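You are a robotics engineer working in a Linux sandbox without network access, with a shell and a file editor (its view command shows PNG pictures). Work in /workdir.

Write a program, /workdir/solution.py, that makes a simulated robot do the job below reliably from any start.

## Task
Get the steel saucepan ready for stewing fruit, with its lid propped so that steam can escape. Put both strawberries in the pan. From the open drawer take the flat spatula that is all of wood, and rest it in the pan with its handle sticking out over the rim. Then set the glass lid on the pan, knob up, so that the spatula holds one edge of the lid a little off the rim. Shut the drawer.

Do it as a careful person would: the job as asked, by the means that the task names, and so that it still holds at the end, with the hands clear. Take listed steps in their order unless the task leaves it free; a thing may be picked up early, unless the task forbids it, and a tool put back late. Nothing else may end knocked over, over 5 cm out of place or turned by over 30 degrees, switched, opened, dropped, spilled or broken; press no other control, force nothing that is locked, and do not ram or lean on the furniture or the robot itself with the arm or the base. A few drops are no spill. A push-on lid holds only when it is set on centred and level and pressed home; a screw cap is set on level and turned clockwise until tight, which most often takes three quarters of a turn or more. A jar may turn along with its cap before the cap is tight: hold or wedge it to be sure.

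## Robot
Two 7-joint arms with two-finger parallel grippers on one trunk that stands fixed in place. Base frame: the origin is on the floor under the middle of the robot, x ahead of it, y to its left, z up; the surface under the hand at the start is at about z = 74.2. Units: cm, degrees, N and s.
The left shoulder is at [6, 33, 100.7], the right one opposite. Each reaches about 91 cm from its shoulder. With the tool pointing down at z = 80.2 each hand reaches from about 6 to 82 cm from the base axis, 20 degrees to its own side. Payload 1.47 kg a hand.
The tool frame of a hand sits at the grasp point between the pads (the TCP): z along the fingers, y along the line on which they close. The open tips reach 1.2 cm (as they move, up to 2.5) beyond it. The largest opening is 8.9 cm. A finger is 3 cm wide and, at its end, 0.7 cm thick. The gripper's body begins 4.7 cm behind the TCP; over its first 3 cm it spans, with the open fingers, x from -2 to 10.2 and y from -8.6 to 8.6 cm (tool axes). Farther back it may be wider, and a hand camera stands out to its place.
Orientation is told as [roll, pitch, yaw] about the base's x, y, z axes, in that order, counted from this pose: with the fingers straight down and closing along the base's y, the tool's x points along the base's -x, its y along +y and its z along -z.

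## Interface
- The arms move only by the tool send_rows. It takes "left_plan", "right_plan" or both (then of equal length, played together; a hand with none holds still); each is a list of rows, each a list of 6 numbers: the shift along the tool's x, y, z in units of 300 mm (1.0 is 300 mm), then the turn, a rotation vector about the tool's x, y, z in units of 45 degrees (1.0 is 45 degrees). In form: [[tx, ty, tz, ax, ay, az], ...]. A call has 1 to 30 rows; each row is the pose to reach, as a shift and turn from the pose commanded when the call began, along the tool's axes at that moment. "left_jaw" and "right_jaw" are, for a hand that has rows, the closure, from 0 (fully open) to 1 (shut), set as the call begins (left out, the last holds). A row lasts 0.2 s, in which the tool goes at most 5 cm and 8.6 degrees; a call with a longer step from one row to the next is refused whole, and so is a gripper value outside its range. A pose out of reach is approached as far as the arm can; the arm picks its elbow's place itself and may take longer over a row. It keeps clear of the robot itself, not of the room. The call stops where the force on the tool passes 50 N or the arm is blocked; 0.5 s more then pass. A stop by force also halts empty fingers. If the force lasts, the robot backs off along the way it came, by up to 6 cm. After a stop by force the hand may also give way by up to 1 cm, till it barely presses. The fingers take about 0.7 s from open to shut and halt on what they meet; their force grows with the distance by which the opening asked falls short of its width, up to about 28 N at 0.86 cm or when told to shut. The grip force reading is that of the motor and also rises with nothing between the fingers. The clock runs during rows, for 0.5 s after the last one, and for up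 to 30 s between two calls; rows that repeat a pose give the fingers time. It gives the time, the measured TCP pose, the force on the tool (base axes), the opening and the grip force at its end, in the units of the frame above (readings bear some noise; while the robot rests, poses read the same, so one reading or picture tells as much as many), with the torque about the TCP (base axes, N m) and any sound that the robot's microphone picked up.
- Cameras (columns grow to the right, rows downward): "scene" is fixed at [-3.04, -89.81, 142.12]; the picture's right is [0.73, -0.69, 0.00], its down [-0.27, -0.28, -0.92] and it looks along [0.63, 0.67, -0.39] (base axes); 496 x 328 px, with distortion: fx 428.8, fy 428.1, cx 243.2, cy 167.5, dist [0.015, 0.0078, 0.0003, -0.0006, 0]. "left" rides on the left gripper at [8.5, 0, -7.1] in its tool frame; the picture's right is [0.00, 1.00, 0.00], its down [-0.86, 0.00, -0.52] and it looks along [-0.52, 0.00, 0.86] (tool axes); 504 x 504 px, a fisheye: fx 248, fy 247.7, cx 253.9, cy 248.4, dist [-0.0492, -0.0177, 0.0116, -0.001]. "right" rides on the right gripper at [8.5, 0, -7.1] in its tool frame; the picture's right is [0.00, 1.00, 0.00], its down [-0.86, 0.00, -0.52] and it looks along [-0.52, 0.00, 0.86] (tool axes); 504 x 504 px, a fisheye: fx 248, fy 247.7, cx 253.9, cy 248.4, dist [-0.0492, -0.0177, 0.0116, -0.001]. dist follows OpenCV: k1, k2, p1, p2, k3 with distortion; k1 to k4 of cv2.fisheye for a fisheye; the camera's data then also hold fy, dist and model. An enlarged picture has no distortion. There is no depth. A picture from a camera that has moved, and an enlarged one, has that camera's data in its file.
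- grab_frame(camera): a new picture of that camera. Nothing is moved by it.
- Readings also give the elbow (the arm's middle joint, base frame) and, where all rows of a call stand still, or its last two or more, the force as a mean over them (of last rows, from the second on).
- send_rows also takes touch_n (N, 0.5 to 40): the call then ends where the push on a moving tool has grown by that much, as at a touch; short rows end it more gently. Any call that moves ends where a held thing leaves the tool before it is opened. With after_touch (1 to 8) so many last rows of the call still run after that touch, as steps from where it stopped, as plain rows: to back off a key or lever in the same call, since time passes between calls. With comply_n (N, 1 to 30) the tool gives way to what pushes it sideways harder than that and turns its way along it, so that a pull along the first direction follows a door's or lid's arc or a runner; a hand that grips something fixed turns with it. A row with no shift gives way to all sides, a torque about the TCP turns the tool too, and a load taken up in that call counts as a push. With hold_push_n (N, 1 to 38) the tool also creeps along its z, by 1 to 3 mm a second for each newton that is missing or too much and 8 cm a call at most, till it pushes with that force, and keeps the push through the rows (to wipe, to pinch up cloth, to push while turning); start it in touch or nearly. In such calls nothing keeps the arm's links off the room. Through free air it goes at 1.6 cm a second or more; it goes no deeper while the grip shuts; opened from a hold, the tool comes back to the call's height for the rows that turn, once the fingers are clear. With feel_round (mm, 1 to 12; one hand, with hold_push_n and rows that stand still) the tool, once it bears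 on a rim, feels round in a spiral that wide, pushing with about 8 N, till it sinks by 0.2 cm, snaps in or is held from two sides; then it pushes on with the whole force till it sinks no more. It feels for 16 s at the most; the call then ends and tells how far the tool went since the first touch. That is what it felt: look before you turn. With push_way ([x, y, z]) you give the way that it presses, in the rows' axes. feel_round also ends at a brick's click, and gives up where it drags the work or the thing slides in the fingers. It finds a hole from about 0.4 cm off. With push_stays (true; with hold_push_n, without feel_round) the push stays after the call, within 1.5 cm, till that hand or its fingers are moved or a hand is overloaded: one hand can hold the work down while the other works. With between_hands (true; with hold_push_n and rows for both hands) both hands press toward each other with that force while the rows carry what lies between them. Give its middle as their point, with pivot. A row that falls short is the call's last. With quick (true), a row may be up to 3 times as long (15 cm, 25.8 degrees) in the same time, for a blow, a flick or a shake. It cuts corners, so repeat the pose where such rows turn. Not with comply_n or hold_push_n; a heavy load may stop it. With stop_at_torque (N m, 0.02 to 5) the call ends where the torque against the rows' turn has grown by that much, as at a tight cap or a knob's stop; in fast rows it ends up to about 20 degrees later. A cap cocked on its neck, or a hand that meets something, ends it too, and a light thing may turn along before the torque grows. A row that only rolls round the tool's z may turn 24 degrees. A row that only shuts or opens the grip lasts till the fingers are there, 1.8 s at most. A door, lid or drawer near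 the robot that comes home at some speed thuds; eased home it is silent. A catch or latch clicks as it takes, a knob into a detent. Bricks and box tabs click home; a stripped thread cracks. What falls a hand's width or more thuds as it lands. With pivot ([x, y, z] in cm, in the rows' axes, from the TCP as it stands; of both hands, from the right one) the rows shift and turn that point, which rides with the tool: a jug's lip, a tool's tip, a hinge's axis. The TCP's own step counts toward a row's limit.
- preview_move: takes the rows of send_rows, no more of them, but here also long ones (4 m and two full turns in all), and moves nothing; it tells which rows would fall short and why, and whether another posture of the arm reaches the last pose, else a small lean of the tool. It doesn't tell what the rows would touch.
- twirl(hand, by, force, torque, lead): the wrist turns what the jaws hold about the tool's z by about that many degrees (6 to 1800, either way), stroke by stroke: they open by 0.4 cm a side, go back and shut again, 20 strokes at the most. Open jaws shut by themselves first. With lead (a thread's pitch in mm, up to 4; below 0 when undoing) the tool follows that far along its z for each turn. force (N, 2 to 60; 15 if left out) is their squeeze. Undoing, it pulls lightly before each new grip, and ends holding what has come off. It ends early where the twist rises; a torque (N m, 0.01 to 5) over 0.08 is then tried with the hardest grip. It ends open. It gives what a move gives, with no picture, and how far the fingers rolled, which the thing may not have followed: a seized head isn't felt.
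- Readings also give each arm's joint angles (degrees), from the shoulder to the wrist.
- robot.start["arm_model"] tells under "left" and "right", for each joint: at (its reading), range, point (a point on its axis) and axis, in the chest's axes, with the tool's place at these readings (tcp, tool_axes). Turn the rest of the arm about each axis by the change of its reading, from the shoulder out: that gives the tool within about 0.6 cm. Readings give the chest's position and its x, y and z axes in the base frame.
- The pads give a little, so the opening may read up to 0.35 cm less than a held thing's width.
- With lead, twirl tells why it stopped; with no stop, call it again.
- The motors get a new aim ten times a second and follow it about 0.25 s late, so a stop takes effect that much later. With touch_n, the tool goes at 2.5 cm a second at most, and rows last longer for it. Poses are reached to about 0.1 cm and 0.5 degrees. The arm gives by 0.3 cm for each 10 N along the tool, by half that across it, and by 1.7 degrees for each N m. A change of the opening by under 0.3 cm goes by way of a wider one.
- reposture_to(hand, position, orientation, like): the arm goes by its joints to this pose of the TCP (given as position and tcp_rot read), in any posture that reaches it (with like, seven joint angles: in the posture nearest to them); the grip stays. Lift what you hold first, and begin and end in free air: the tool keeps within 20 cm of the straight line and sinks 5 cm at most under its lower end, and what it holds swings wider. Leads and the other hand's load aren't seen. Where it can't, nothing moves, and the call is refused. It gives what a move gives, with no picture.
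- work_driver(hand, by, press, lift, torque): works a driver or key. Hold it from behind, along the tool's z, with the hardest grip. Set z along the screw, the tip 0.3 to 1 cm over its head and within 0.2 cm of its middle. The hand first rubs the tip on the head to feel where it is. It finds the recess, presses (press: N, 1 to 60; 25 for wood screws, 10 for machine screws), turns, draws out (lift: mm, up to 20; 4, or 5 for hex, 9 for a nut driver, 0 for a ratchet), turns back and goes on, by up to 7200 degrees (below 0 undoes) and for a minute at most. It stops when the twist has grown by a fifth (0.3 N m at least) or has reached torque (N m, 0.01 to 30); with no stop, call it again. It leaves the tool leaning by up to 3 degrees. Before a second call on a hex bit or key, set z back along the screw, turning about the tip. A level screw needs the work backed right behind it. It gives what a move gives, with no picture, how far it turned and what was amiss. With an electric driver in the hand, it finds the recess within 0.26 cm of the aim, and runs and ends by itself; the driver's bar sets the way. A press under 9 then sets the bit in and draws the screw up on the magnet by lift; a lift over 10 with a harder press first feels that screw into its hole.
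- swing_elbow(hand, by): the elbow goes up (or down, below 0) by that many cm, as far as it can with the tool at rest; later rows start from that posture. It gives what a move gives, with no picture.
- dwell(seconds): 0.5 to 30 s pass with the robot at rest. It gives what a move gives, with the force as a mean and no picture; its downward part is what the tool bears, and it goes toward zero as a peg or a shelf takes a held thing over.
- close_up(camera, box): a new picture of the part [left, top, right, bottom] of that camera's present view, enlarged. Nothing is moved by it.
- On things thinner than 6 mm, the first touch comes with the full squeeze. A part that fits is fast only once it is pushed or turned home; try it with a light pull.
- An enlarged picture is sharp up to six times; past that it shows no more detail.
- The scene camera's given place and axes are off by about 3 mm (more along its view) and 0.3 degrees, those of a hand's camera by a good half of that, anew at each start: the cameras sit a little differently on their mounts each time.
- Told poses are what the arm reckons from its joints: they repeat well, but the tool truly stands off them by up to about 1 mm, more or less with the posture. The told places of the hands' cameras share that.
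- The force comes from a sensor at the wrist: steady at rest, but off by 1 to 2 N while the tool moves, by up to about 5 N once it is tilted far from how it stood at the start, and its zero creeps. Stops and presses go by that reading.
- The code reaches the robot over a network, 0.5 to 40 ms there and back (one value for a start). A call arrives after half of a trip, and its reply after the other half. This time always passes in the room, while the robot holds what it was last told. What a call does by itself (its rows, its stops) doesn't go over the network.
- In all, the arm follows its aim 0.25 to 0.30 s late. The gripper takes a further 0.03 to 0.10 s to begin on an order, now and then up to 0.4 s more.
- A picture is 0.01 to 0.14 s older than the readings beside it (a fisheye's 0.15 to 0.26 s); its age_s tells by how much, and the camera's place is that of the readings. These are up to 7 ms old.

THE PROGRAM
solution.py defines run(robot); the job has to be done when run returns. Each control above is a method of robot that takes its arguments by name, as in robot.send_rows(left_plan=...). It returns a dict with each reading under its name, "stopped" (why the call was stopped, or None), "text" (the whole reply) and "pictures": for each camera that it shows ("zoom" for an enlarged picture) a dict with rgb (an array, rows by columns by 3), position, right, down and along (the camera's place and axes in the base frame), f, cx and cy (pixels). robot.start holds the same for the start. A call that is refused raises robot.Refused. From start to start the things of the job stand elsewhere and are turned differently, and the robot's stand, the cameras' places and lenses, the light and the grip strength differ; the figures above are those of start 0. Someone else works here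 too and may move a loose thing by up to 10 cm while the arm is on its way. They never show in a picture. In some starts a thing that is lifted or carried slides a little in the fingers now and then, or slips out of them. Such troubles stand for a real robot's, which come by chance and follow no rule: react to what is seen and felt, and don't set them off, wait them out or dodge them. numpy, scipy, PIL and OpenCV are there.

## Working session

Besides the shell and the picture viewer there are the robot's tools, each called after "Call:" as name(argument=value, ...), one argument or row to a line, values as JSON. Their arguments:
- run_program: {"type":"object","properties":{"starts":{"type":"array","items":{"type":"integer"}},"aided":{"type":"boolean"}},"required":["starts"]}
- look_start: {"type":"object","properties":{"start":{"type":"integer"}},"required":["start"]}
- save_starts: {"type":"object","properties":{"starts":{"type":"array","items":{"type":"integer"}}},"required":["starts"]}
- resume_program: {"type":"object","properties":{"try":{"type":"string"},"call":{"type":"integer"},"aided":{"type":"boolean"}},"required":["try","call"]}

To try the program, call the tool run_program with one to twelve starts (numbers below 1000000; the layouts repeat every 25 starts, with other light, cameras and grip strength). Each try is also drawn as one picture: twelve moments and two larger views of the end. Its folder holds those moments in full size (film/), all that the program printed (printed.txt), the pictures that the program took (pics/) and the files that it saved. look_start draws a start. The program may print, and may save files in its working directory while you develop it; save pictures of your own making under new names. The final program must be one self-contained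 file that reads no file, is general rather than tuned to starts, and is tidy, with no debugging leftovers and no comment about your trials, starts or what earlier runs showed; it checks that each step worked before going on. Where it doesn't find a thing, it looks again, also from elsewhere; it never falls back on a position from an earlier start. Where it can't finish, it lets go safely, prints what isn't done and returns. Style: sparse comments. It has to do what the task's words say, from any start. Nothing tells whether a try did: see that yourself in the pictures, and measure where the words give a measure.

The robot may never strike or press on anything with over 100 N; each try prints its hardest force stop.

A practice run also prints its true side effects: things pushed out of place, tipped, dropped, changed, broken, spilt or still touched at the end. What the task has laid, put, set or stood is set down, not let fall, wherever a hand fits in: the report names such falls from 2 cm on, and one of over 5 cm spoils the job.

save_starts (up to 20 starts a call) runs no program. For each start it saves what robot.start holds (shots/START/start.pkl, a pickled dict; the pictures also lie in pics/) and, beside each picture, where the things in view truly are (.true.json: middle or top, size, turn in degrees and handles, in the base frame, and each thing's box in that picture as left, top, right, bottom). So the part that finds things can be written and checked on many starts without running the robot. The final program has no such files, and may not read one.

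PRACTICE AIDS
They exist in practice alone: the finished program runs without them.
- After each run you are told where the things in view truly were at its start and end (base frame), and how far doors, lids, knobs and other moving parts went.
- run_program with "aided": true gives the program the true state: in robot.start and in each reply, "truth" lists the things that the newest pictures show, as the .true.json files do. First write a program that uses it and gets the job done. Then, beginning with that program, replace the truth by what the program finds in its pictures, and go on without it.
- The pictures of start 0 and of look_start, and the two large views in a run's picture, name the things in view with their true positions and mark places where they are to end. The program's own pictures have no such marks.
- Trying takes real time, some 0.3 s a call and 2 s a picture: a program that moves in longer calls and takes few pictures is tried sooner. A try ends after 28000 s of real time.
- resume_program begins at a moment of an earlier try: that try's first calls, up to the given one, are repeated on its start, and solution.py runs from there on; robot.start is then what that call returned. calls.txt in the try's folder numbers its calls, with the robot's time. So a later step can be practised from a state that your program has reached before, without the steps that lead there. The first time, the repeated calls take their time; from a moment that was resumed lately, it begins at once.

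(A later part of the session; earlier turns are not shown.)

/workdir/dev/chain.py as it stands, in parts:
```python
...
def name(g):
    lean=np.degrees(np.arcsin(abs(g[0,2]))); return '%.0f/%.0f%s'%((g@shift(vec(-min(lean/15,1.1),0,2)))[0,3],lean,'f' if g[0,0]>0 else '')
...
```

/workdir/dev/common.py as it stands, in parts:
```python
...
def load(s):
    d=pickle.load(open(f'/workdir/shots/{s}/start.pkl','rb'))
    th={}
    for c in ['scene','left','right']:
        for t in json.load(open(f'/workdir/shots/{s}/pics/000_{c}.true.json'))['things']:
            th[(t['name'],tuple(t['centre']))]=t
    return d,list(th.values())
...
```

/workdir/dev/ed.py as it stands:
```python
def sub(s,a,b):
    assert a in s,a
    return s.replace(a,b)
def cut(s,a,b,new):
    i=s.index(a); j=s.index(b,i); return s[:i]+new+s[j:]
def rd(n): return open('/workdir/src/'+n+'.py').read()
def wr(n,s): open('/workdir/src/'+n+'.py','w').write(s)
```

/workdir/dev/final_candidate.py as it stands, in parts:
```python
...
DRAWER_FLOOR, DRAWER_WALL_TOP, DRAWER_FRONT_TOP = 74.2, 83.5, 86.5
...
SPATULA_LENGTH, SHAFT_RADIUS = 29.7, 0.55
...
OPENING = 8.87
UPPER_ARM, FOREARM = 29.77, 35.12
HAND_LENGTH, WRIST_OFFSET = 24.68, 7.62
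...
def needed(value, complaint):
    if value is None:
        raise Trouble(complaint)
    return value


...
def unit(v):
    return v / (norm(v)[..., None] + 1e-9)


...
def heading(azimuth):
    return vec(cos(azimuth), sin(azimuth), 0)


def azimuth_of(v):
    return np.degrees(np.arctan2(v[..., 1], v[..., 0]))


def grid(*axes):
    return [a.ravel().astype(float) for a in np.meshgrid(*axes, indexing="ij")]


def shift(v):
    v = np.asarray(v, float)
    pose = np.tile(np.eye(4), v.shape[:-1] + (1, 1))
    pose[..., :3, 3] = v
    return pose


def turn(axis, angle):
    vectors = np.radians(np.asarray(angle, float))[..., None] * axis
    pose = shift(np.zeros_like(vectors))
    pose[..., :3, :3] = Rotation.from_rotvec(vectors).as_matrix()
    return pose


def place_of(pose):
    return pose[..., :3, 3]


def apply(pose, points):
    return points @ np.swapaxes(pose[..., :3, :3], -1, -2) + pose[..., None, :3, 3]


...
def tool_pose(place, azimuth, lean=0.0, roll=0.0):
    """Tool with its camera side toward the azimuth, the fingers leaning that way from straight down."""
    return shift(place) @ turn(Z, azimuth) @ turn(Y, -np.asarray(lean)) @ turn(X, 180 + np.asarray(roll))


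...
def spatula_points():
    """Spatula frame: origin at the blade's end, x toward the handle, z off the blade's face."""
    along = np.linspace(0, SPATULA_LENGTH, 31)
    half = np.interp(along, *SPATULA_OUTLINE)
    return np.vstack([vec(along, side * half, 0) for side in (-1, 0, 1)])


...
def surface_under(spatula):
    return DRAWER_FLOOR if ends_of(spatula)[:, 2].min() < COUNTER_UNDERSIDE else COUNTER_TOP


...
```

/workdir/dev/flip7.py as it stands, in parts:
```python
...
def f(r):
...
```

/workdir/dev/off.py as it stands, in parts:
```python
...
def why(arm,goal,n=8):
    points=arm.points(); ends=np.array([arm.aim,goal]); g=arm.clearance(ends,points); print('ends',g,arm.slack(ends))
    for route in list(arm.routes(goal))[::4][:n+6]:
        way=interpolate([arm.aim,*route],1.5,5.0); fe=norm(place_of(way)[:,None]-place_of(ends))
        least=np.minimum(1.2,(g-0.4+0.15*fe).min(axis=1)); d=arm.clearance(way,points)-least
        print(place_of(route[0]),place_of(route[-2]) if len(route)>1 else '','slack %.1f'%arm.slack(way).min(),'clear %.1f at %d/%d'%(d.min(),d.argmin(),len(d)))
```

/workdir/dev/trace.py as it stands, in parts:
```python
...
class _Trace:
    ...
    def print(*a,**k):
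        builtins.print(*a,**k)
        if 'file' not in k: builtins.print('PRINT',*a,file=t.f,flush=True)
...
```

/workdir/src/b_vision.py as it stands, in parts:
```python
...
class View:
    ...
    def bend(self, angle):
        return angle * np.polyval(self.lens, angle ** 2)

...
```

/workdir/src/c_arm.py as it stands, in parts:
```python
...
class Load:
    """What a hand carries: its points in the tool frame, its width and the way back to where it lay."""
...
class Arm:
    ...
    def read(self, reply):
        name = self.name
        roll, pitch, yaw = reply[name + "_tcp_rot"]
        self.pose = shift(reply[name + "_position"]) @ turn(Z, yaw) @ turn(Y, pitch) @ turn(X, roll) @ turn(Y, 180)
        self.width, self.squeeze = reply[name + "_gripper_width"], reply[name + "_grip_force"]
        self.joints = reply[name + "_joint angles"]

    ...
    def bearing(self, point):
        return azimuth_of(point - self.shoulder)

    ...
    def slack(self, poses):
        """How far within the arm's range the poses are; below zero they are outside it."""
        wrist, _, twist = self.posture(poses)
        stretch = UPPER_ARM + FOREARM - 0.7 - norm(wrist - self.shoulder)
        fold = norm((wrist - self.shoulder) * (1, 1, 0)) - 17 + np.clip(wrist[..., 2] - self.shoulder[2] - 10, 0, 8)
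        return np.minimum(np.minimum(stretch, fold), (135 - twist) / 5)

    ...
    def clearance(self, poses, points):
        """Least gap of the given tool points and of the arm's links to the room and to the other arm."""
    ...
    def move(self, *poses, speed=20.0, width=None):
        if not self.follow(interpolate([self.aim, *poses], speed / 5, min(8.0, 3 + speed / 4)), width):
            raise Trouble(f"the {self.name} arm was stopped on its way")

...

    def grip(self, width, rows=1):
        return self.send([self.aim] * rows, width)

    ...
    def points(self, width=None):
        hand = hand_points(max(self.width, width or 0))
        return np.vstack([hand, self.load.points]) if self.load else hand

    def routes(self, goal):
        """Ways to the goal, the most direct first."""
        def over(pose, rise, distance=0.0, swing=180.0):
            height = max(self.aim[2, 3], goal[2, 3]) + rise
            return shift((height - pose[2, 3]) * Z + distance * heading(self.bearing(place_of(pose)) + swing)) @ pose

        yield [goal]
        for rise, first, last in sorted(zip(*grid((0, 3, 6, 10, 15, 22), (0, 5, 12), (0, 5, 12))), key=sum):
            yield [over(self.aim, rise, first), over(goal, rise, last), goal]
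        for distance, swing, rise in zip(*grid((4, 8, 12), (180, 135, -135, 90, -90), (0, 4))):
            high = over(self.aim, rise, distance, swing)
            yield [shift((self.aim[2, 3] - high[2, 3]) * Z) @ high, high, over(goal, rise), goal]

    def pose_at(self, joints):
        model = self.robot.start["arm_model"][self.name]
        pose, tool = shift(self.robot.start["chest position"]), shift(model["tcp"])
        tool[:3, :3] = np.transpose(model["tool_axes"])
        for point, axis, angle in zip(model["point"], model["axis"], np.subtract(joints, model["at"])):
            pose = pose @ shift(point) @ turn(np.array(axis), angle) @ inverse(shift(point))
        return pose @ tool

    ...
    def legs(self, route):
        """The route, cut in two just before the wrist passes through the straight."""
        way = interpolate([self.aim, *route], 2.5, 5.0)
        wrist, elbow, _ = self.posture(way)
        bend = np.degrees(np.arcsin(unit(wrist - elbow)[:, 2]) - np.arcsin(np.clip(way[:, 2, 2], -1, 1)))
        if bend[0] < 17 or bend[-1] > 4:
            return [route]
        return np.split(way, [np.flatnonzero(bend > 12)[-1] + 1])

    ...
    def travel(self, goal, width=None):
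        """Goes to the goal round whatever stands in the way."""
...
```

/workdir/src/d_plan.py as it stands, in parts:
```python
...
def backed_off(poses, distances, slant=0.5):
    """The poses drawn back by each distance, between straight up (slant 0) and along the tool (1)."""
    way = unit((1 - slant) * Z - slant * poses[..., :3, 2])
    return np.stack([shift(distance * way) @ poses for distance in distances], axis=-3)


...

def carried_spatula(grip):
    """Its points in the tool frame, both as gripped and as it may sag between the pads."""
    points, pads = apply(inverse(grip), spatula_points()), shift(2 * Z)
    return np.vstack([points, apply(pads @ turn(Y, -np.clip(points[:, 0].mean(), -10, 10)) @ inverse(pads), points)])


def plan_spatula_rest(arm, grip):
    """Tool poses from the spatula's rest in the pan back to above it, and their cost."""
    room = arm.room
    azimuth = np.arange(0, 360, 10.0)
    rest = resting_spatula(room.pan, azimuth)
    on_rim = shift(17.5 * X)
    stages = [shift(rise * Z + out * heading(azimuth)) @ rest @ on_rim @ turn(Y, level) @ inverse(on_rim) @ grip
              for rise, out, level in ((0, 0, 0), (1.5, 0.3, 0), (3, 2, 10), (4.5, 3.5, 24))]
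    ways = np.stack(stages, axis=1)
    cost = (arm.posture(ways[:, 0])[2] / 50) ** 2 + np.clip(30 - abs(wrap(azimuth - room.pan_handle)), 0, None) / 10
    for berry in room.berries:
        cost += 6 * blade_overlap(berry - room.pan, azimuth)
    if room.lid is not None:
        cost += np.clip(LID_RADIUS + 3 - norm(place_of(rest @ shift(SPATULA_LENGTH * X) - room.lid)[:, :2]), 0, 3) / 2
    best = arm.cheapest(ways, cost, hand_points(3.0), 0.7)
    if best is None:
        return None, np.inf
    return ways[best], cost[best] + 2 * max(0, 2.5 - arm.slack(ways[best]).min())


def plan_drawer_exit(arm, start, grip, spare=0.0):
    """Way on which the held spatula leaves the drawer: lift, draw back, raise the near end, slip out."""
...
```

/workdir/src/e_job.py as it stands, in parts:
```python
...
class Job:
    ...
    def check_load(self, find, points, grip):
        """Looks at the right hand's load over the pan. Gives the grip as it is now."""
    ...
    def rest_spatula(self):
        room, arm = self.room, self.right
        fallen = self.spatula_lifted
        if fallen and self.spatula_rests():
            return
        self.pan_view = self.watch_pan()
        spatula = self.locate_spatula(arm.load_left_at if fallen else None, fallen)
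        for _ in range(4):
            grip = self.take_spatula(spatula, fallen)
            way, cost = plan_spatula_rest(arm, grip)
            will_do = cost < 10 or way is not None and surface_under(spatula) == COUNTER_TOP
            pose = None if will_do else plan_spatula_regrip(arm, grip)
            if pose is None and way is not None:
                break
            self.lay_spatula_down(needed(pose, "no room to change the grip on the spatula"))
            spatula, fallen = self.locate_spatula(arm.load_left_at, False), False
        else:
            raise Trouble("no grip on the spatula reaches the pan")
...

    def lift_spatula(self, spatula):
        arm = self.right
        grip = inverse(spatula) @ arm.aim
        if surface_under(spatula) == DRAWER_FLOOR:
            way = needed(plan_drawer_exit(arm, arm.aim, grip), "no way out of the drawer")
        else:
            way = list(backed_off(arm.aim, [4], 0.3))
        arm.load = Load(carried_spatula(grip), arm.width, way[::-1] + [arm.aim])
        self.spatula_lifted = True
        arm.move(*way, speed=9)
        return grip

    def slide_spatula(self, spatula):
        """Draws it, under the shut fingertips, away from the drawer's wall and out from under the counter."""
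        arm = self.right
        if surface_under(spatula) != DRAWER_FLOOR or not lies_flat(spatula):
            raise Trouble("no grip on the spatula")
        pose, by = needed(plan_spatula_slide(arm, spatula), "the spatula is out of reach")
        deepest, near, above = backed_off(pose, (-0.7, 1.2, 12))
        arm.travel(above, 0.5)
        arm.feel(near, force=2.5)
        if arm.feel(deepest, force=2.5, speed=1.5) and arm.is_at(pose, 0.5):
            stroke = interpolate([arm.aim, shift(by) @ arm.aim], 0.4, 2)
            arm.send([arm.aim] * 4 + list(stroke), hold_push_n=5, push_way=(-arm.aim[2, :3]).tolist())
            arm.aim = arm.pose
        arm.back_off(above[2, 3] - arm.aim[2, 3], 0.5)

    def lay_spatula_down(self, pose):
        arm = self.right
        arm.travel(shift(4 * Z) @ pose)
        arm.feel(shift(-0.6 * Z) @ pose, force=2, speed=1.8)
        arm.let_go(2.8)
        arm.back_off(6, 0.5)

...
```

```bash
cd /workdir; cat dev/moved.py | head -30; grep -l "pan has been moved" runs/*/printed.txt; cat dev/ed.py; cat dev/bend.py; cat dev/build.sh dev/final.sh
```

```text
import re,glob,numpy as np
seen=set(); N=set()
for f in sorted(glob.glob('runs/*/trace.txt')):
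    s=int(f.split('start')[1].split('/')[0]); last={}; line=''
    if 'survey' not in open(f).read(): continue
    N.add(s)
    for l in open(f):
        m=re.match(r'\s+TRUE (.*) \[([^]]*)\] (\S+) (\S+)',l)
        if not m:
            if l[0].isdigit(): line=l
            continue
        k=m[1]; c=np.array(eval(m[2]))
        if k in last and last[k] is not None and 'drawer' not in k:
            d=c-last[k][0]
            if abs(d[2])>0.3: last[k]=None; continue
            if np.hypot(*d[:2])>1.5 and 'slide' not in line and (s,k) not in seen:
                seen.add((s,k)); print(s,s%25,k,np.round(d,1),last[k][1],m[3],' '.join(line.split()[:3])[-50:])
        if k not in last or last[k] is not None: last[k]=(c,m[3])
print(len(N))
runs/026_start31/printed.txt
runs/052_start165/printed.txt
runs/052_start190/printed.txt
runs/054_start265/printed.txt
def sub(s,a,b):
    assert a in s,a
    return s.replace(a,b)
def cut(s,a,b,new):
    i=s.index(a); j=s.index(b,i); return s[:i]+new+s[j:]
def rd(n): return open('/workdir/src/'+n+'.py').read()
def wr(n,s): open('/workdir/src/'+n+'.py','w').write(s)
exec(open('/workdir/dev/off.py').read())
import re
arm=mkjob(0).right; D=[]
for d in glob.glob('/workdir/runs/05[23]*'):
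    for l in open(d+'/trace.txt'):
        m=re.match(r'(\d+) t\d+ (\S+) r (\[.*?\]) (\[.*?\]).* j (\[.*?\])',l)
        if m:
            j=eval(m[5]); p=rpy(eval(m[3]),eval(m[4])); w,e,_=arm.posture(p)
            if abs(j[4])<15 and j[5]<30: D.append((j[5],np.degrees(np.arcsin(unit(w-e)[2])-np.arcsin(p[2,2]))))
D=np.array(D); print(len(D),D[:,0].min(),np.nanpercentile(D[:,0]-D[:,1],[0,10,50,90,100]))
#!/bin/bash
cd /workdir; cat src/a_geom.py src/b_vision.py src/c_arm.py src/d_plan.py src/e_job.py dev/trace.py > solution.py; python -c "import solution"
#!/bin/bash
cd /workdir; cat src/a_geom.py src/b_vision.py src/c_arm.py src/d_plan.py src/e_job.py | python -c "
import sys,re
s=sys.stdin.read()
s=s.replace('DBG = []\n\n\n','')
s=''.join(l for l in s.splitlines(True) if 'DBG' not in l)
open('solution.py','w').write(s.rstrip()+'\n')"
python -c "import solution"; python -m pyflakes solution.py 2>/dev/null; awk 'length>120{print FNR": "length}' solution.py; wc -l solution.py
```

```bash
cd /workdir; python dev/moved.py | cut -c1-150; python dev/bend.py
```

```text
15 15 wooden spatula5.7 [0.2 4.2 0. ] -174.0 -177.0 96 t116 spatula
16 16 wooden spatula5.7 [-6.7  2.9  0. ] -5.0 -4.0 100 t131 spatula
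21 21 wooden spatula5.7 [ 5.6 -1.6  0. ] 4.0 3.0 168 t195 spatula/move
9 9 saucepan lid18.0 [-2.6  4.3  0. ] 151.0 152.0 145 t210 rest_spatula/take_spatula/feel
18 18 wooden spatula5.7 [ 4.7 -1.8  0. ] -11.0 -10.0 43 rest_spatula/take_spatula/close_on_spatula/feel
20 20 wooden spatula5.7 [ 6.5 -5.6  0. ] 0.0 0.0 44 rest_spatula/take_spatula/close_on_spatula/feel
10 10 wooden spatula5.7 [-4.9  0.5  0. ] 0.0 -1.0 7 t145 rest_spatula/take_spatula/lift_spatula/move
24 24 wooden spatula5.7 [ 6.  -2.3  0. ] 4.0 3.0 52 rest_spatula/take_spatula/close_on_spatula/feel
28 3 wooden spatula5.7 [ 8.9 -2.1  0. ] 0.0 1.0 36 rest_spatula/take_spatula/close_on_spatula/feel
31 6 wooden spatula5.7 [6.3 1.7 0. ] 0.0 1.0 17 rest_spatula/take_spatula/close_on_spatula/feel
39 14 wooden spatula5.7 [ 5.  -5.1  0. ] -179.0 -175.0 03 rest_spatula/take_spatula/close_on_spatula/feel
43 18 saucepan lid18.0 [-7.9  2.2  0. ] -145.0 -143.0 171 t230 prop_lid/take_lid/feel
81 6 wooden spatula5.7 [-2.3  0.2  0. ] 0.0 0.0 0 t298 rest_spatula/take_spatula/lift_spatula/move
75 0 wooden spatula5.7 [ 7.7 -3.2  0. ] -3.0 -4.0 00 rest_spatula/take_spatula/close_on_spatula/feel
139 14 wooden spatula5.7 [ 6.5 -2.3  0. ] -178.0 -178.0 96 rest_spatula/take_spatula/close_on_spatula/feel
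165 15 saucepan17.8 [-4.7  4.   0. ] -79.0 -83.0 242 t301 rest_spatula/travel/move
190 15 saucepan17.8 [-2.7  6.3  0. ] -79.0 -62.0 239 t309 rest_spatula/travel/move
134 9 wooden spatula5.7 [9.  0.3 0. ] 0.0 1.0 98 rest_spatula/take_spatula/close_on_spatula/feel
265 15 saucepan17.8 [-5.4  9.1  0. ] -79.0 -65.0 210 t287 rest_spatula/travel/move
91
359 -31.0 [-13.66 -13.21 -12.71 -12.17  16.66]/workdir/dev/bend.py:9: RuntimeWarning: invalid value encountered in arcsin
  if abs(j[4])<15 and j[5]<30: D.append((j[5],np.degrees(np.arcsin(unit(w-e)[2])-np.arcsin(p[2,2]))))
```

```bash
cd /workdir; cp -r src dev/src_before_sag; python - <<'E'
exec(open('/workdir/dev/ed.py').read())
s=rd('d_plan')
s=cut(s,'def carried_spatula(grip):','def plan_spatula_rest','''def carried_spatula(grip):
    """Its points in the tool frame, as gripped and as it may sag: the farther from its middle it is held, the more."""
    pads = shift(place_of(grip @ shift(2 * Z)))
    sag = np.clip(4 * (SPATULA_LENGTH / 2 - pads[0, 3]), -30, 30) * np.array([0, 0.5, 1])
    return np.vstack(apply(inverse(grip) @ pads @ turn(Y, sag) @ inverse(pads), spatula_points()))


''')
wr('d_plan',s)
s=rd('c_arm')
s=sub(s,'''    def grip(self, width, rows=1):''','''    def clear_above(self, pose):
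        """The nearest pose over this one, toward the shoulder, in which the hand and its load have room."""
        poses = shift(np.arange(16)[:, None] * unit(Z - 0.5 * heading(self.bearing(place_of(pose))))) @ pose
        merit = np.minimum(self.clearance(poses, self.points()), 1.5) + 5 * np.minimum(self.slack(poses), 0)
        return poses[np.argmax(merit)]

    def grip(self, width, rows=1):''')
s=sub(s,'''        if bend[0] < 17 or bend[-1] > 4:
            return [route]
        return np.split(way, [np.flatnonzero(bend > 12)[-1] + 1])''','''        bend -= FOREARM_KINK
        if bend[0] < 17 or bend[-1] > 4:
            return [route]
        return np.split(way, [np.flatnonzero(bend > 12)[-1] + 1])''')
wr('c_arm',s)
s=rd('a_geom')
s=sub(s,'UPPER_ARM, FOREARM = 29.77, 35.12','UPPER_ARM, FOREARM, FOREARM_KINK = 29.77, 35.12, 12.7')
wr('a_geom',s)
s=rd('e_job')
s=sub(s,'''        for _ in range(4):
            arm.travel(way[-1])
            before, grip = grip, self.check_load(find_spatula_grip''','''        for _ in range(4):
            arm.travel(arm.clear_above(way[-1]))
            before, grip = grip, self.check_load(find_spatula_grip''')
s=cut(s,'    def lift_spatula(self, spatula):','    def slide_spatula','''    def lift_spatula(self, spatula):
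        arm = self.right
        grip = inverse(spatula) @ arm.aim
        way = list(backed_off(arm.aim, [4], 0.3))
        if surface_under(spatula) == DRAWER_FLOOR:
            way = needed(plan_drawer_exit(arm, arm.aim, grip), "no way out of the drawer")
        arm.load = Load(carried_spatula(grip), arm.width, way[::-1] + [arm.aim])
        arm.load.way_back.insert(0, arm.clear_above(way[-1]))
        self.spatula_lifted = True
        arm.move(*way, arm.load.way_back[0], speed=9)
        return grip

''')
s=sub(s,'''        arm.travel(shift(4 * Z) @ pose)
''','''        arm.travel(arm.clear_above(shift(4 * Z) @ pose))
        arm.move(shift(4 * Z) @ pose, speed=8)
''')
wr('e_job',s)
E
cat dev/chain.py
```

```text
# offline: whole spatula plan chain, both orientations. usage: chain.py N [v]
exec(open('/workdir/dev/off.py').read())
from multiprocessing import Pool
C=pickle.load(open('/workdir/dev/clut.pkl','rb'))
def name(g):
    lean=np.degrees(np.arcsin(abs(g[0,2]))); return '%.0f/%.0f%s'%((g@shift(vec(-min(lean/15,1.1),0,2)))[0,3],lean,'f' if g[0,0]>0 else '')
def f(a):
    s,flip=a
    rng=np.random.default_rng(s); j=mkjob(s); arm=j.right; room=j.room; out=[]
    room.clutter=Clutter.__new__(Clutter); vars(room.clutter).update(C[s])
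    j.left.aim_camera(room.pan + 9 * Z, arm.bearing(room.pan) + 90, 33, 25)
    mid=j.spat@shift(SPATULA_LENGTH/2*X)@turn(Z,180*flip); n=0; t=time.time()
    while n<int(sys.argv[1]):
        sp=shift(rng.uniform(0,8)*(n>0)*heading(rng.uniform(0,360)))@mid@turn(Z,rng.normal(0,5)*(n>0))@shift(-SPATULA_LENGTH/2*X)
        P=apply(sp,spatula_points())
        if n and (P[:,0].min()<room.front+3.3 or P[:,1].min()<room.end+4.2 or P[:,1].max()>room.end+21): continue
        b=arm.bearing(room.pan)+180
        room.berries=[room.pan+2*Z+rng.uniform(0,4.5)*heading(b+rng.uniform(-130,130)) for _ in (0,1)]
        n+=1; res=[]
        for k in range(5):
            grip=plan_spatula_grasp(arm,sp)
            if grip is not None: break
            r=plan_spatula_slide(arm,sp)
            if r is None: break
            sp=shift(r[1])@sp
        for k in range(4):
            if grip is None: res.append('NOGRIP'); break
            res.append(name(grip))
            way,cost=plan_spatula_rest(arm,grip)
            will_do=cost<10 or way is not None and surface_under(sp)==COUNTER_TOP
            pose=None if will_do else plan_spatula_regrip(arm,grip)
            if pose is None:
                if way is None: res.append('NOROOM')
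                break
            sp=pose@inverse(grip)@shift(rng.normal(0,0.4,3)*(1,1,0)); grip=plan_spatula_grasp(arm,sp)
        else: res.append('LOOP')
        out.append('>'.join(res))
    return '%d%s %.0fs '%(s,'B' if abs(azimuth_of(mid[:3,0]))<90 else 'h',(time.time()-t)/n)+' '.join(out)
if __name__=='__main__':
    R=Pool(2).map(f,[(s,fl) for s in range(25) for fl in (0,1)],1)
    T=' '.join(R); print({k:T.count(k) for k in ('NOGRIP','NOROOM','LOOP','>')})
    print('\n'.join(r for r in R if len(sys.argv)>2 or 'NO' in r or 'LOOP' in r or '28/' in r or '27/' in r))
```

```bash
cd /workdir; python - <<'E'
exec(open('/workdir/dev/ed.py').read())
s=open('dev/chain.py').read()
s=sub(s,'''            res.append(name(grip))
''','''            res.append(name(grip))
            arm.aim=arm.pose=sp@grip; arm.width=1.2; arm.load=None; arm.feel=arm.let_go=arm.back_off=arm.square_forearm=lambda *a,**k:None
            j.lift_spatula(sp)
            def gap(): 
                g=arm.clearance(arm.aim[None],arm.points())[0]; sl=arm.slack(arm.aim)
                if g<1.0 or sl<0: res.append('NOGAP%.1f,%.1f'%(g,sl))
            gap()
''')
s=sub(s,'''                if way is None: res.append('NOROOM')
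                break
''','''                if way is None: res.append('NOROOM')
                else:
                    try:
                        arm.travel(arm.clear_above(way[-1])); gap(); res[-1]+='+%.0f'%(arm.aim[2,3]-way[-1][2,3])
                        arm.load.points=apply(inverse(grip),spatula_points()); arm.travel(way[-1])
                    except Trouble: res.append('NOWAY')
                break
            try: j.lay_spatula_down(pose)
            except Trouble: res.append('NOWAYDOWN')
''')
open('dev/chain2.py','w').write(s)
E
time timeout 560 python dev/chain2.py 2 v
```

```text
{'NOGRIP': 1, 'NOROOM': 0, 'LOOP': 0, '>': 76}
0h 4s 22/0>21/30+0 24/25+5
0B 6s 9/0f>21/30+0 9/30f>21/30+0
1h 1s 24/10+5 24/5+5
1B 8s 9/15f>21/15+0 9/5f+0
2h 1s 24/20+5 26/20+7
2B 8s 9/15f>15/30f>NOWAY 9/30f>24/25+5
3h 2s 26/20+7 23/25+3
3B 8s 9/15f>24/25+5 9/5f>23/25+3
4h 5s 24/0>21/35+0 24/0>24/35+5
4B 5s 9/0f>21/35+0 9/0f>24/35+5
5h 3s 24/0>24/45+6 26/0>24/45+6
5B 4s 9/0f>24/45+6 9/30f>24/45+6
6h 4s 24/0>21/45+0 24/0>24/40+6
6B 4s 9/15f>21/45+0 9/20f>24/40+6
7h 3s 24/0>15/30f+0 26/20+8
7B 6s 9/15f>15/30f+0 9/15f>21/30+0
8h 3s 19/15>21/50+1 22/0>21/50+1
8B 4s 11/15f>21/50+1 9/0f>21/50+1
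9h 4s 24/0>23/45+4 26/5>19/55+0
9B 5s 9/15f>23/45+4 9/0f>19/55+0
10h 4s 24/0>23/50+4 22/0>23/50+4
10B 4s 9/15f>23/50+4 9/0f>23/50+4
11h 4s 24/0>15/60+0 24/0>21/45+0
11B 4s 9/15f>15/60+0 9/0f>21/45+0
12h 4s 26/0>24/50+6 28/30>24/50+6
12B 6s 9/30f>13/0>24/50+6 9/25f>13/0>24/50+6
13h 5s 22/0>24/50+7 22/0>23/50+4
13B 4s 9/0f>24/50+7 9/10f>23/50+4
14B 8s 9/5f+0 9/30f>23/15+3
14h 2s 23/15+3 24/15+5
15B 4s 9/0f>21/60+1 9/0f>23/60+4
15h 4s 22/0>21/60+1 24/0>23/60+4
16h 5s 24/0>24/50+6 26/10>24/50+6
16B 4s 9/5f>24/50+6 9/5f>24/55+7
17h 2s 24/0+6 22/0+4
17B 2s 9/10f+0 9/0f+0
18h 3s 22/0+4 24/0+6
18B 29s NOGRIP 9/5f+0
19h 5s 24/0>24/40+5 24/0>21/45+0
19B 5s 9/15f>24/40+5 9/0f>21/45+0
20h 1s 26/10+8 24/15+5
20B 11s 9/15f>23/15+3 9/20f>9/5f>NOWAY
21h 3s 22/0>23/40+3 21/0>23/40+4
21B 4s 9/0f>23/40+3 9/0f>23/40+4
22h 1s 26/15+7 26/25+8
22B 4s 9/15f>23/20+3 9/10f+0
23B 4s 9/10f+0 9/0f>24/25+5
23h 1s 23/25+3 23/25+3
24h 3s 24/0>24/50+7 22/0>19/55+0
24B 4s 9/0f>24/50+7 9/0f>19/55+0
real	3m55.549s
user	7m33.743s
sys	0m6.767s
```

```bash
cd /workdir; python - <<'E'
s=open('dev/chain2.py').read()
s=s.replace("except Trouble: res.append('NOWAY')","except Trouble:\n                        print('aim',place_of(arm.aim),azimuth_of(arm.aim[:3,0]),'goal',place_of(way[-1]),azimuth_of(way[-1][:3,0]),len(arm.load.points),room.pan,place_of(j.left.aim)); why(arm,arm.clear_above(way[-1]))")
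s=s[:s.index("if __name__")]+"print(f((2,1)),f((2,0)),f((20,1)),f((20,0)))"
open('dev/chain3.py','w').write(s)
E
python dev/chain3.py 2
```

```text
aim [ 53.79 -62.87  97.92] -150.57608162580058 goal [ 64.37  18.11 107.27] 39.99999999999999 279 [57.76 12.56 91.  ] [ 36.61  33.68 114.56]
ends [3.97 2.73] [3.95 3.67]
[ 64.37  18.11 107.27]  slack -8.7 clear -0.1 at 20/55
[ 49.55 -60.22 107.27] [ 64.37  18.11 107.27] slack -8.7 clear 0.4 at 59/63
[ 49.55 -60.22 107.27] [ 60.61  14.81 107.27] slack -8.7 clear 0.4 at 60/63
[ 53.79 -62.87 107.27] [ 55.34  10.2  107.27] slack -8.5 clear 0.4 at 61/64
[ 43.61 -56.51 110.27] [ 64.37  18.11 110.27] slack -8.7 clear 1.5 at 65/66
[ 49.55 -60.22 113.27] [ 60.61  14.81 113.27] slack -8.7 clear 1.5 at 67/68
[ 43.61 -56.51 113.27] [ 64.37  18.11 113.27] slack -8.7 clear 1.5 at 69/70
[ 53.79 -62.87 122.27] [ 60.61  14.81 122.27] slack -9.6 clear 1.5 at 79/80
[ 53.79 -62.87 129.27] [ 64.37  18.11 129.27] slack -14.6 clear 1.5 at 90/91
[ 49.55 -60.22 122.27] [ 60.61  14.81 122.27] slack -8.7 clear 1.5 at 78/79
[ 53.79 -62.87 122.27] [ 55.34  10.2  122.27] slack -9.1 clear 1.5 at 78/79
[ 43.61 -56.51 113.27] [ 55.34  10.2  113.27] slack -8.9 clear 1.3 at 66/68
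[ 43.61 -56.51 117.27] [ 55.34  10.2  117.27] slack -8.9 clear 1.5 at 72/73
[ 49.55 -60.22 129.27] [ 55.34  10.2  129.27] slack -10.9 clear 1.5 at 86/87
aim [ 57.08 -66.41  98.56] -156.62386881962817 goal [ 65.29  -2.58 106.24] 39.99999999999999 279 [63.  -4.5 91. ] [ 47.67  21.35 114.56]
ends [1.86 2.4 ] [2.33 3.31]
[ 65.29  -2.58 106.24]  slack -8.8 clear -1.9 at 28/44
[ 52.89 -63.67 106.24] [ 65.29  -2.58 106.24] slack -8.5 clear -1.5 at 40/50
[ 52.89 -63.67 106.24] [ 60.84  -4.86 106.24] slack -8.9 clear -1.4 at 32/51
[ 57.08 -66.41 106.24] [ 54.61  -8.06 106.24] slack -8.7 clear -1.5 at 33/53
[ 47.03 -59.84 109.24] [ 65.29  -2.58 109.24] slack -8.9 clear -0.3 at 35/54
[ 52.89 -63.67 112.24] [ 60.84  -4.86 112.24] slack -8.9 clear 1.2 at 55/56
[ 47.03 -59.84 112.24] [ 65.29  -2.58 112.24] slack -8.9 clear 1.2 at 57/58
[ 57.08 -66.41 121.24] [ 60.84  -4.86 121.24] slack -8.8 clear 1.2 at 68/69
[ 57.08 -66.41 128.24] [ 65.29  -2.58 128.24] slack -11.6 clear 1.2 at 77/78
[ 52.89 -63.67 121.24] [ 60.84  -4.86 121.24] slack -8.9 clear 1.2 at 66/67
[ 57.08 -66.41 121.24] [ 54.61  -8.06 121.24] slack -8.7 clear 1.2 at 67/68
[ 47.03 -59.84 112.24] [ 54.61  -8.06 112.24] slack -8.8 clear 1.2 at 56/57
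[ 47.03 -59.84 116.24] [ 54.61  -8.06 116.24] slack -8.8 clear 1.2 at 60/61
[ 52.89 -63.67 128.24] [ 54.61  -8.06 128.24] slack -8.8 clear 1.2 at 75/76
2B 6s 9/15f>15/30f 9/30f>24/25+5 2h 1s 24/20+5 26/20+7 20B 10s 9/15f>23/15+3 9/20f>9/5f 20h 1s 26/10+8 24/15+5
```

```bash
cd /workdir; python - <<'E'
exec(open('/workdir/dev/ed.py').read())
s=rd('c_arm')
s=sub(s,'''            yield [shift((self.aim[2, 3] - high[2, 3]) * Z) @ high, high, over(goal, rise), goal]
''','''            yield [shift((self.aim[2, 3] - high[2, 3]) * Z) @ high, high, over(goal, rise), goal]
        for rise in (3, 10, 15):
            middle = place_of(over(self.aim, rise) + over(goal, rise)) / 2
            yield [over(self.aim, rise), tool_pose(middle, self.bearing(middle), 15), over(goal, rise), goal]
''')
s=sub(s,'"""Ways to the goal, the most direct first."""','"""Ways to the goal, the most direct first. The last ones turn the wrist through the middle of its range."""')
wr('c_arm',s)
E
python dev/chain3.py 2; dev/build.sh
```

```text
aim [ 53.79 -62.87  97.92] -150.57608162580058 goal [ 64.37  18.11 107.27] 39.99999999999999 279 [57.76 12.56 91.  ] [ 36.61  33.68 114.56]
ends [3.97 2.73] [3.95 3.67]
[ 64.37  18.11 107.27]  slack -8.7 clear -0.1 at 20/55
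[ 49.55 -60.22 107.27] [ 64.37  18.11 107.27] slack -8.7 clear 0.4 at 59/63
[ 49.55 -60.22 107.27] [ 60.61  14.81 107.27] slack -8.7 clear 0.4 at 60/63
[ 53.79 -62.87 107.27] [ 55.34  10.2  107.27] slack -8.5 clear 0.4 at 61/64
[ 43.61 -56.51 110.27] [ 64.37  18.11 110.27] slack -8.7 clear 1.5 at 65/66
[ 49.55 -60.22 113.27] [ 60.61  14.81 113.27] slack -8.7 clear 1.5 at 67/68
[ 43.61 -56.51 113.27] [ 64.37  18.11 113.27] slack -8.7 clear 1.5 at 69/70
[ 53.79 -62.87 122.27] [ 60.61  14.81 122.27] slack -9.6 clear 1.5 at 79/80
[ 53.79 -62.87 129.27] [ 64.37  18.11 129.27] slack -14.6 clear 1.5 at 90/91
[ 49.55 -60.22 122.27] [ 60.61  14.81 122.27] slack -8.7 clear 1.5 at 78/79
[ 53.79 -62.87 122.27] [ 55.34  10.2  122.27] slack -9.1 clear 1.5 at 78/79
[ 43.61 -56.51 113.27] [ 55.34  10.2  113.27] slack -8.9 clear 1.3 at 66/68
[ 43.61 -56.51 117.27] [ 55.34  10.2  117.27] slack -8.9 clear 1.5 at 72/73
[ 49.55 -60.22 129.27] [ 55.34  10.2  129.27] slack -10.9 clear 1.5 at 86/87
2B 7s 9/15f>15/30f 9/30f>24/25+5 2h 1s 24/20+5 26/20+7 20B 10s 9/15f>23/15+3 9/20f>9/5f+0 20h 1s 26/10+8 24/15+5
```

```bash
cd /workdir; sed -i 's/for route in list(arm.routes(goal))\[::4\]\[:n+6\]:/for route in list(arm.routes(goal))[-3:]:/' dev/off.py; sed -i 's/print(f((2,1)),.*/print(f((2,1)))/' dev/chain3.py; python dev/chain3.py 1
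```

```text
aim [ 53.79 -62.87  97.92] -150.57608162580058 goal [ 64.37  18.11 107.27] 39.99999999999999 279 [57.76 12.56 91.  ] [ 36.61  33.68 114.56]
ends [3.97 2.73] [3.95 3.67]
[ 53.79 -62.87 110.27] [ 64.37  18.11 110.27] slack -0.7 clear 1.5 at 71/72
[ 53.79 -62.87 117.27] [ 64.37  18.11 117.27] slack -4.5 clear 1.5 at 80/81
[ 53.79 -62.87 122.27] [ 64.37  18.11 122.27] slack -7.5 clear 1.5 at 88/89
2B 6s 9/15f>15/30f
```

```bash
cd /workdir; python - <<'E'
exec(open('/workdir/dev/ed.py').read())
s=rd('c_arm')
s=cut(s,'''        for rise in (3, 10, 15):
''','''    def pose_at''','''        for rise, distance in zip(*grid((0, 3, 10, 15), (0, 5, 12))):
            first, last = over(self.aim, rise, distance), over(goal, rise, distance)
            middle = place_of(first + last) / 2
            yield [first, tool_pose(middle, self.bearing(middle), 15), last, goal]

''')
wr('c_arm',s)
E
python dev/chain3.py 1; dev/build.sh
```

```text
2B 5s 9/15f>15/30f+0
```

Call:
run_program(
  starts=[265,290,215,115,134,138,141,149],
  aided=true,
)

```text
start 265: the program ran to its end; ended at 473 s after 351 calls; force stops 0; side effects: none; picture: runs/055_start265/film.png
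truly, at the start (base frame, cm): strawberry middle [64.4, 59.8, 92.6], turned -118.0 degrees; saucepan middle [67.7, 21.1, 95.9], turned -79.0 degrees; strawberry middle [78.3, 47.3, 92.3], turned -152.0 degrees; wooden spatula middle [44.7, -21.3, 74.8], turned -174.0 degrees; centre top drawer middle [45.7, 9.3, 76.5], slid to 30.0 (shut 0.0, open 46.0); saucepan lid middle [68.5, -22.3, 93.9], turned -154.0 degrees
truly, at the end (base frame, cm): saucepan middle [67.7, 21.1, 95.9], turned -79.0 degrees; strawberry middle [69.1, 27.7, 92.8], turned 144.0 degrees; wooden spatula middle [63.4, 25.0, 99.0], turned 60.0 degrees; centre top drawer middle [75.7, 9.3, 76.5], slid to -0.0 (shut 0.0, open 46.0); saucepan lid middle [66.2, 29.7, 103.3], turned -118.0 degrees
truly, parts that move: centre top drawer slides from 0 (shut) to 460 (open) mm: 300 at the start, -0 to 300 on the way, -0 at the end; kitchen scale tare button slides from 0 (shut) to 2 (open) mm: -0 at the start, -0 to -0 on the way, -0 at the end; left top drawer slides from 0 (shut) to 460 (open) mm: 0 at the start, 0 to 0 on the way, 0 at the end; blender speed dial turns from 0 (shut) to 120 (open) degrees: 0 at the start, 0 to 0 on the way, 0 at the end; portable cooktop heat dial turns from 210 (shut) to 0 (open) degrees: 210 at the start, 210 to 210 on the way, 210 at the end; dial turns from 0 (shut) to 355 (open) degrees: 0 at the start, 0 to 0 on the way, 0 at the end; toaster browning dial turns from 0 (shut) to 250 (open) degrees: 100 at the start, 100 to 100 on the way, 100 at the end; wide top drawer slides from 0 (shut) to 460 (open) mm: 0 at the start, 0 to 0 on the way, 0 at the end
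rest_spatula: the right hand lost what it held
rest_spatula: the right hand lost what it held
Done.

start 290: the program ran to its end; ended at 352 s after 246 calls; force stops 0; side effects: none; picture: runs/055_start290/film.png
truly, at the start (base frame, cm): strawberry middle [64.4, 59.8, 92.6], turned -118.0 degrees; saucepan middle [67.7, 21.1, 95.9], turned -79.0 degrees; strawberry middle [78.3, 47.3, 92.3], turned -152.0 degrees; wooden spatula middle [44.7, -21.3, 74.8], turned -174.0 degrees; centre top drawer middle [45.7, 9.3, 76.5], slid to 30.0 (shut 0.0, open 46.0); saucepan lid middle [68.5, -22.3, 93.9], turned -154.0 degrees
truly, at the end (base frame, cm): strawberry middle [65.0, 29.3, 92.6], turned 167.0 degrees; saucepan middle [67.7, 21.1, 95.9], turned -79.0 degrees; strawberry middle [68.6, 27.7, 93.0], turned 153.0 degrees; wooden spatula middle [62.7, 25.4, 99.0], turned 50.0 degrees; centre top drawer middle [75.7, 9.3, 76.5], slid to -0.0 (shut 0.0, open 46.0); saucepan lid middle [65.7, 29.0, 103.4], turned -121.0 degrees
truly, parts that move: centre top drawer slides from 0 (shut) to 460 (open) mm: 300 at the start, -0 to 300 on the way, -0 at the end; kitchen scale tare button slides from 0 (shut) to 2 (open) mm: -0 at the start, -0 to -0 on the way, -0 at the end; left top drawer slides from 0 (shut) to 460 (open) mm: 0 at the start, 0 to 0 on the way, 0 at the end; blender speed dial turns from 0 (shut) to 120 (open) degrees: 0 at the start, 0 to 0 on the way, 0 at the end; portable cooktop heat dial turns from 210 (shut) to 0 (open) degrees: 210 at the start, 210 to 210 on the way, 210 at the end; dial turns from 0 (shut) to 355 (open) degrees: 0 at the start, 0 to 0 on the way, 0 at the end; wide top drawer slides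 from 0 (shut) to 460 (open) mm: 0 at the start, 0 to 0 on the way, 0 at the end; toaster cancel button slides from 0 (shut) to 2 (open) mm: -0 at the start, -0 to -0 on the way, -0 at the end
Done.

start 215: the program ran to its end; ended at 357 s after 281 calls; force stops 0; side effects: none; picture: runs/055_start215/film.png
truly, at the start (base frame, cm): strawberry middle [64.4, 59.8, 92.6], turned -118.0 degrees; saucepan middle [67.7, 21.1, 95.9], turned -79.0 degrees; strawberry middle [78.3, 47.3, 92.3], turned -152.0 degrees; wooden spatula middle [44.7, -21.3, 74.8], turned -174.0 degrees; centre top drawer middle [45.7, 9.3, 76.5], slid to 30.0 (shut 0.0, open 46.0); saucepan lid middle [68.5, -22.3, 93.9], turned -154.0 degrees
truly, at the end (base frame, cm): strawberry middle [64.9, 29.4, 92.6], turned 168.0 degrees; saucepan middle [67.7, 21.1, 95.9], turned -79.0 degrees; strawberry middle [68.6, 27.7, 92.8], turned 140.0 degrees; wooden spatula middle [62.5, 25.6, 99.1], turned 50.0 degrees; centre top drawer middle [75.7, 9.3, 76.5], slid to -0.0 (shut 0.0, open 46.0); saucepan lid middle [66.5, 29.5, 103.3], turned -120.0 degrees
truly, parts that move: centre top drawer slides from 0 (shut) to 460 (open) mm: 300 at the start, -0 to 300 on the way, -0 at the end; kitchen scale tare button slides from 0 (shut) to 2 (open) mm: -0 at the start, -0 to -0 on the way, -0 at the end; left top drawer slides from 0 (shut) to 460 (open) mm: 0 at the start, 0 to 0 on the way, 0 at the end; blender speed dial turns from 0 (shut) to 120 (open) degrees: 0 at the start, 0 to 0 on the way, 0 at the end; portable cooktop heat dial turns from 210 (shut) to 0 (open) degrees: 210 at the start, 210 to 210 on the way, 210 at the end; dial turns from 0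 (shut) to 355 (open) degrees: 0 at the start, 0 to 0 on the way, 0 at the end; toaster browning dial turns from 0 (shut) to 250 (open) degrees: 100 at the start, 100 to 100 on the way, 100 at the end; wide top drawer slides from 0 (shut) to 460 (open) mm: 0 at the start, 0 to 0 on the way, 0 at the end
Done.

start 115: the program ran to its end; ended at 357 s after 258 calls; force stops 0; side effects: none; picture: runs/055_start115/film.png
truly, at the start (base frame, cm): strawberry middle [64.4, 59.8, 92.6], turned -118.0 degrees; saucepan middle [67.7, 21.1, 95.9], turned -79.0 degrees; strawberry middle [78.3, 47.3, 92.3], turned -152.0 degrees; wooden spatula middle [44.7, -21.3, 74.8], turned -174.0 degrees; centre top drawer middle [45.7, 9.3, 76.5], slid to 30.0 (shut 0.0, open 46.0); saucepan lid middle [68.5, -22.3, 93.9], turned -154.0 degrees
truly, at the end (base frame, cm): saucepan middle [67.7, 21.1, 95.9], turned -79.0 degrees; strawberry middle [68.6, 27.5, 92.8], turned 133.0 degrees; wooden spatula middle [63.0, 25.2, 99.0], turned 50.0 degrees; centre top drawer middle [75.7, 9.3, 76.5], slid to -0.0 (shut 0.0, open 46.0); saucepan lid middle [65.9, 29.5, 103.4], turned -118.0 degrees
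truly, parts that move: centre top drawer slides from 0 (shut) to 460 (open) mm: 300 at the start, -0 to 300 on the way, -0 at the end; kitchen scale tare button slides from 0 (shut) to 2 (open) mm: -0 at the start, -0 to -0 on the way, -0 at the end; left top drawer slides from 0 (shut) to 460 (open) mm: 0 at the start, 0 to 0 on the way, 0 at the end; blender speed dial turns from 0 (shut) to 120 (open) degrees: 0 at the start, 0 to 0 on the way, 0 at the end; portable cooktop heat dial turns from 210 (shut) to 0 (open) degrees: 210 at the start, 210 to 210 on the way, 210 at the end; dial turns from 0 (shut) to 355 (open) degrees: 0 at the start, 0 to 0 on the way, 0 at the end; wide top drawer slides from 0 (shut) to 460 (open) mm: 0 at the start, 0 to 0 on the way, 0 at the end; toaster browning dial turns from 0 (shut) to 250 (open) degrees: 100 at the start, 100 to 100 on the way, 100 at the end
Done.

start 134: the program ran to its end; ended at 436 s after 320 calls; force stops 0; side effects: none; picture: runs/055_start134/film.png
truly, at the start (base frame, cm): strawberry middle [65.6, 11.5, 92.6], turned -71.0 degrees; saucepan middle [82.0, -0.9, 95.9], turned 86.0 degrees; strawberry middle [72.0, 34.7, 92.3], turned -158.0 degrees; wooden spatula middle [59.0, -22.0, 74.8], turned 0.0 degrees; centre top drawer middle [55.7, 4.3, 76.5], slid to 30.0 (shut 0.0, open 46.0); saucepan lid middle [78.5, -35.3, 93.9], turned 151.0 degrees
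truly, at the end (base frame, cm): strawberry middle [84.0, -8.0, 92.6], turned -132.0 degrees; saucepan middle [82.0, -0.9, 95.9], turned 86.0 degrees; strawberry middle [80.9, -10.2, 92.8], turned -174.0 degrees; wooden spatula middle [76.5, -7.5, 99.0], turned -21.0 degrees; centre top drawer middle [85.7, 4.3, 76.5], slid to -0.0 (shut 0.0, open 46.0); saucepan lid middle [81.8, -9.3, 103.3], turned 170.0 degrees
truly, parts that move: centre top drawer slides from 0 (shut) to 460 (open) mm: 300 at the start, -0 to 300 on the way, -0 at the end; portable cooktop heat dial turns from 210 (shut) to 0 (open) degrees: 210 at the start, 210 to 210 on the way, 210 at the end; kitchen scale tare button slides from 0 (shut) to 2 (open) mm: -0 at the start, -0 to -0 on the way, -0 at the end; blender speed dial turns from 0 (shut) to 120 (open) degrees: 0 at the start, 0 to 0 on the way, 0 at the end; wide top drawer slides from 0 (shut) to 460 (open) mm: 0 at the start, 0 to 0 on the way, 0 at the end; toaster cancel button slides from 0 (shut) to 2 (open) mm: -0 at the start, -0 to -0 on the way, -0 at the end; toaster browning dial turns from 0 (shut) to 250 (open) degrees: 100 at the start, 100 to 100 on the way, 100 at the end
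Done.

start 138: the program ran to its end; ended at 539 s after 389 calls; force stops 0; side effects: none; picture: runs/055_start138/film.png
truly, at the start (base frame, cm): strawberry middle [88.3, 9.3, 92.6], turned 127.0 degrees; saucepan middle [75.0, -12.6, 95.9], turned -165.0 degrees; strawberry middle [60.3, 43.9, 92.3], turned -82.0 degrees; wooden spatula middle [49.9, -30.3, 74.8], turned 5.0 degrees; centre top drawer middle [50.7, -0.7, 76.5], slid to 30.0 (shut 0.0, open 46.0); saucepan lid middle [68.0, -44.1, 93.9], turned -156.0 degrees
truly, at the end (base frame, cm): strawberry middle [83.6, -11.3, 92.7], turned -163.0 degrees; saucepan middle [75.0, -12.6, 95.9], turned -165.0 degrees; wooden spatula middle [78.2, -8.9, 99.0], turned -20.0 degrees; centre top drawer middle [80.7, -0.7, 76.5], slid to -0.0 (shut 0.0, open 46.0); saucepan lid middle [82.6, -10.5, 103.4], turned -129.0 degrees
truly, parts that move: centre top drawer slides from 0 (shut) to 460 (open) mm: 300 at the start, -0 to 300 on the way, -0 at the end; kitchen scale tare button slides from 0 (shut) to 2 (open) mm: -0 at the start, -0 to -0 on the way, -0 at the end; left top drawer slides from 0 (shut) to 460 (open) mm: 0 at the start, 0 to 0 on the way, 0 at the end; portable cooktop heat dial turns from 210 (shut) to 0 (open) degrees: 210 at the start, 210 to 210 on the way, 210 at the end; pepper mill head turns from 0 (shut) to 360 (open) degrees: 0 at the start, 0 to 0 on the way, 0 at the end; blender speed dial turns from 0 (shut) to 120 (open) degrees: 0 at the start, 0 to 0 on the way, 0 at the end; toaster cancel button slides from 0 (shut) to 2 (open) mm: -0 at the start, -0 to -0 on the way, -0 at the end; toaster browning dial turns from 0 (shut) to 250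 (open) degrees: 100 at the start, 100 to 100 on the way, 100 at the end
Done.

start 141: the program ran to its end; ended at 495 s after 352 calls; force stops 0; side effects: none; picture: runs/055_start141/film.png
truly, at the start (base frame, cm): strawberry middle [70.9, 15.8, 92.6], turned 86.0 degrees; saucepan middle [80.8, -8.3, 95.9], turned -97.0 degrees; strawberry middle [74.2, 36.3, 92.3], turned 87.0 degrees; wooden spatula middle [59.8, -30.7, 74.8], turned -5.0 degrees; centre top drawer middle [50.7, -0.7, 76.5], slid to 30.0 (shut 0.0, open 46.0); saucepan lid middle [67.8, -47.8, 93.9], turned 95.0 degrees
truly, at the end (base frame, cm): strawberry middle [87.7, -1.2, 92.9], turned 126.0 degrees; saucepan middle [80.8, -8.3, 95.9], turned -97.0 degrees; strawberry middle [80.8, 0.2, 92.8], turned -5.0 degrees; wooden spatula middle [77.7, -3.1, 98.9], turned 40.0 degrees; centre top drawer middle [80.7, -0.7, 76.5], slid to -0.0 (shut 0.0, open 46.0); saucepan lid middle [81.8, 0.4, 103.4], turned 132.0 degrees
truly, parts that move: centre top drawer slides from 0 (shut) to 460 (open) mm: 300 at the start, -0 to 300 on the way, -0 at the end; portable cooktop heat dial turns from 210 (shut) to 0 (open) degrees: 210 at the start, 210 to 210 on the way, 210 at the end; blender speed dial turns from 0 (shut) to 120 (open) degrees: 0 at the start, 0 to 0 on the way, 0 at the end; kitchen scale tare button slides from 0 (shut) to 2 (open) mm: -0 at the start, -0 to -0 on the way, -0 at the end; toaster cancel button slides from 0 (shut) to 2 (open) mm: -0 at the start, -0 to -0 on the way, -0 at the end; toaster browning dial turns from 0 (shut) to 250 (open) degrees: 100 at the start, 100 to 100 on the way, 100 at the end
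rest_spatula: the right hand lost what it held
Done.

start 149: the program ran to its end; ended at 358 s after 271 calls; force stops 0; side effects: none; picture: runs/055_start149/film.png
truly, at the start (base frame, cm): strawberry middle [69.1, 30.5, 92.6], turned -20.0 degrees; saucepan middle [67.3, 3.3, 95.9], turned -148.0 degrees; strawberry middle [80.5, 36.2, 92.3], turned 74.0 degrees; wooden spatula middle [49.5, -15.1, 74.8], turned -5.0 degrees; centre top drawer middle [45.7, 14.3, 76.5], slid to 30.0 (shut 0.0, open 46.0); saucepan lid middle [66.3, -47.9, 93.9], turned -94.0 degrees
truly, at the end (base frame, cm): strawberry middle [75.7, 5.3, 92.6], turned -40.0 degrees; saucepan middle [67.3, 3.3, 95.9], turned -148.0 degrees; wooden spatula middle [71.5, 3.4, 99.0], turned 59.0 degrees; centre top drawer middle [75.7, 14.3, 76.5], slid to -0.0 (shut 0.0, open 46.0); saucepan lid middle [74.5, 8.1, 103.3], turned -49.0 degrees
truly, parts that move: centre top drawer slides from 0 (shut) to 460 (open) mm: 300 at the start, -0 to 300 on the way, -0 at the end; portable cooktop heat dial turns from 210 (shut) to 0 (open) degrees: 210 at the start, 210 to 210 on the way, 210 at the end; blender speed dial turns from 0 (shut) to 120 (open) degrees: 0 at the start, 0 to 0 on the way, 0 at the end; kitchen scale tare button slides from 0 (shut) to 2 (open) mm: -0 at the start, -0 to -0 on the way, -0 at the end; pepper mill head turns from 0 (shut) to 360 (open) degrees: 0 at the start, 0 to 0 on the way, 0 at the end; toaster browning dial turns from 0 (shut) to 250 (open) degrees: 100 at the start, 100 to 100 on the way, 100 at the end; wide top drawer slides from 0 (shut) to 460 (open) mm: 0 at the start, 0 to 0 on the way, 0 at the end; toaster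 cancel button slides from 0 (shut) to 2 (open) mm: -0 at the start, -0 to -0 on the way, -0 at the end
Done.
```

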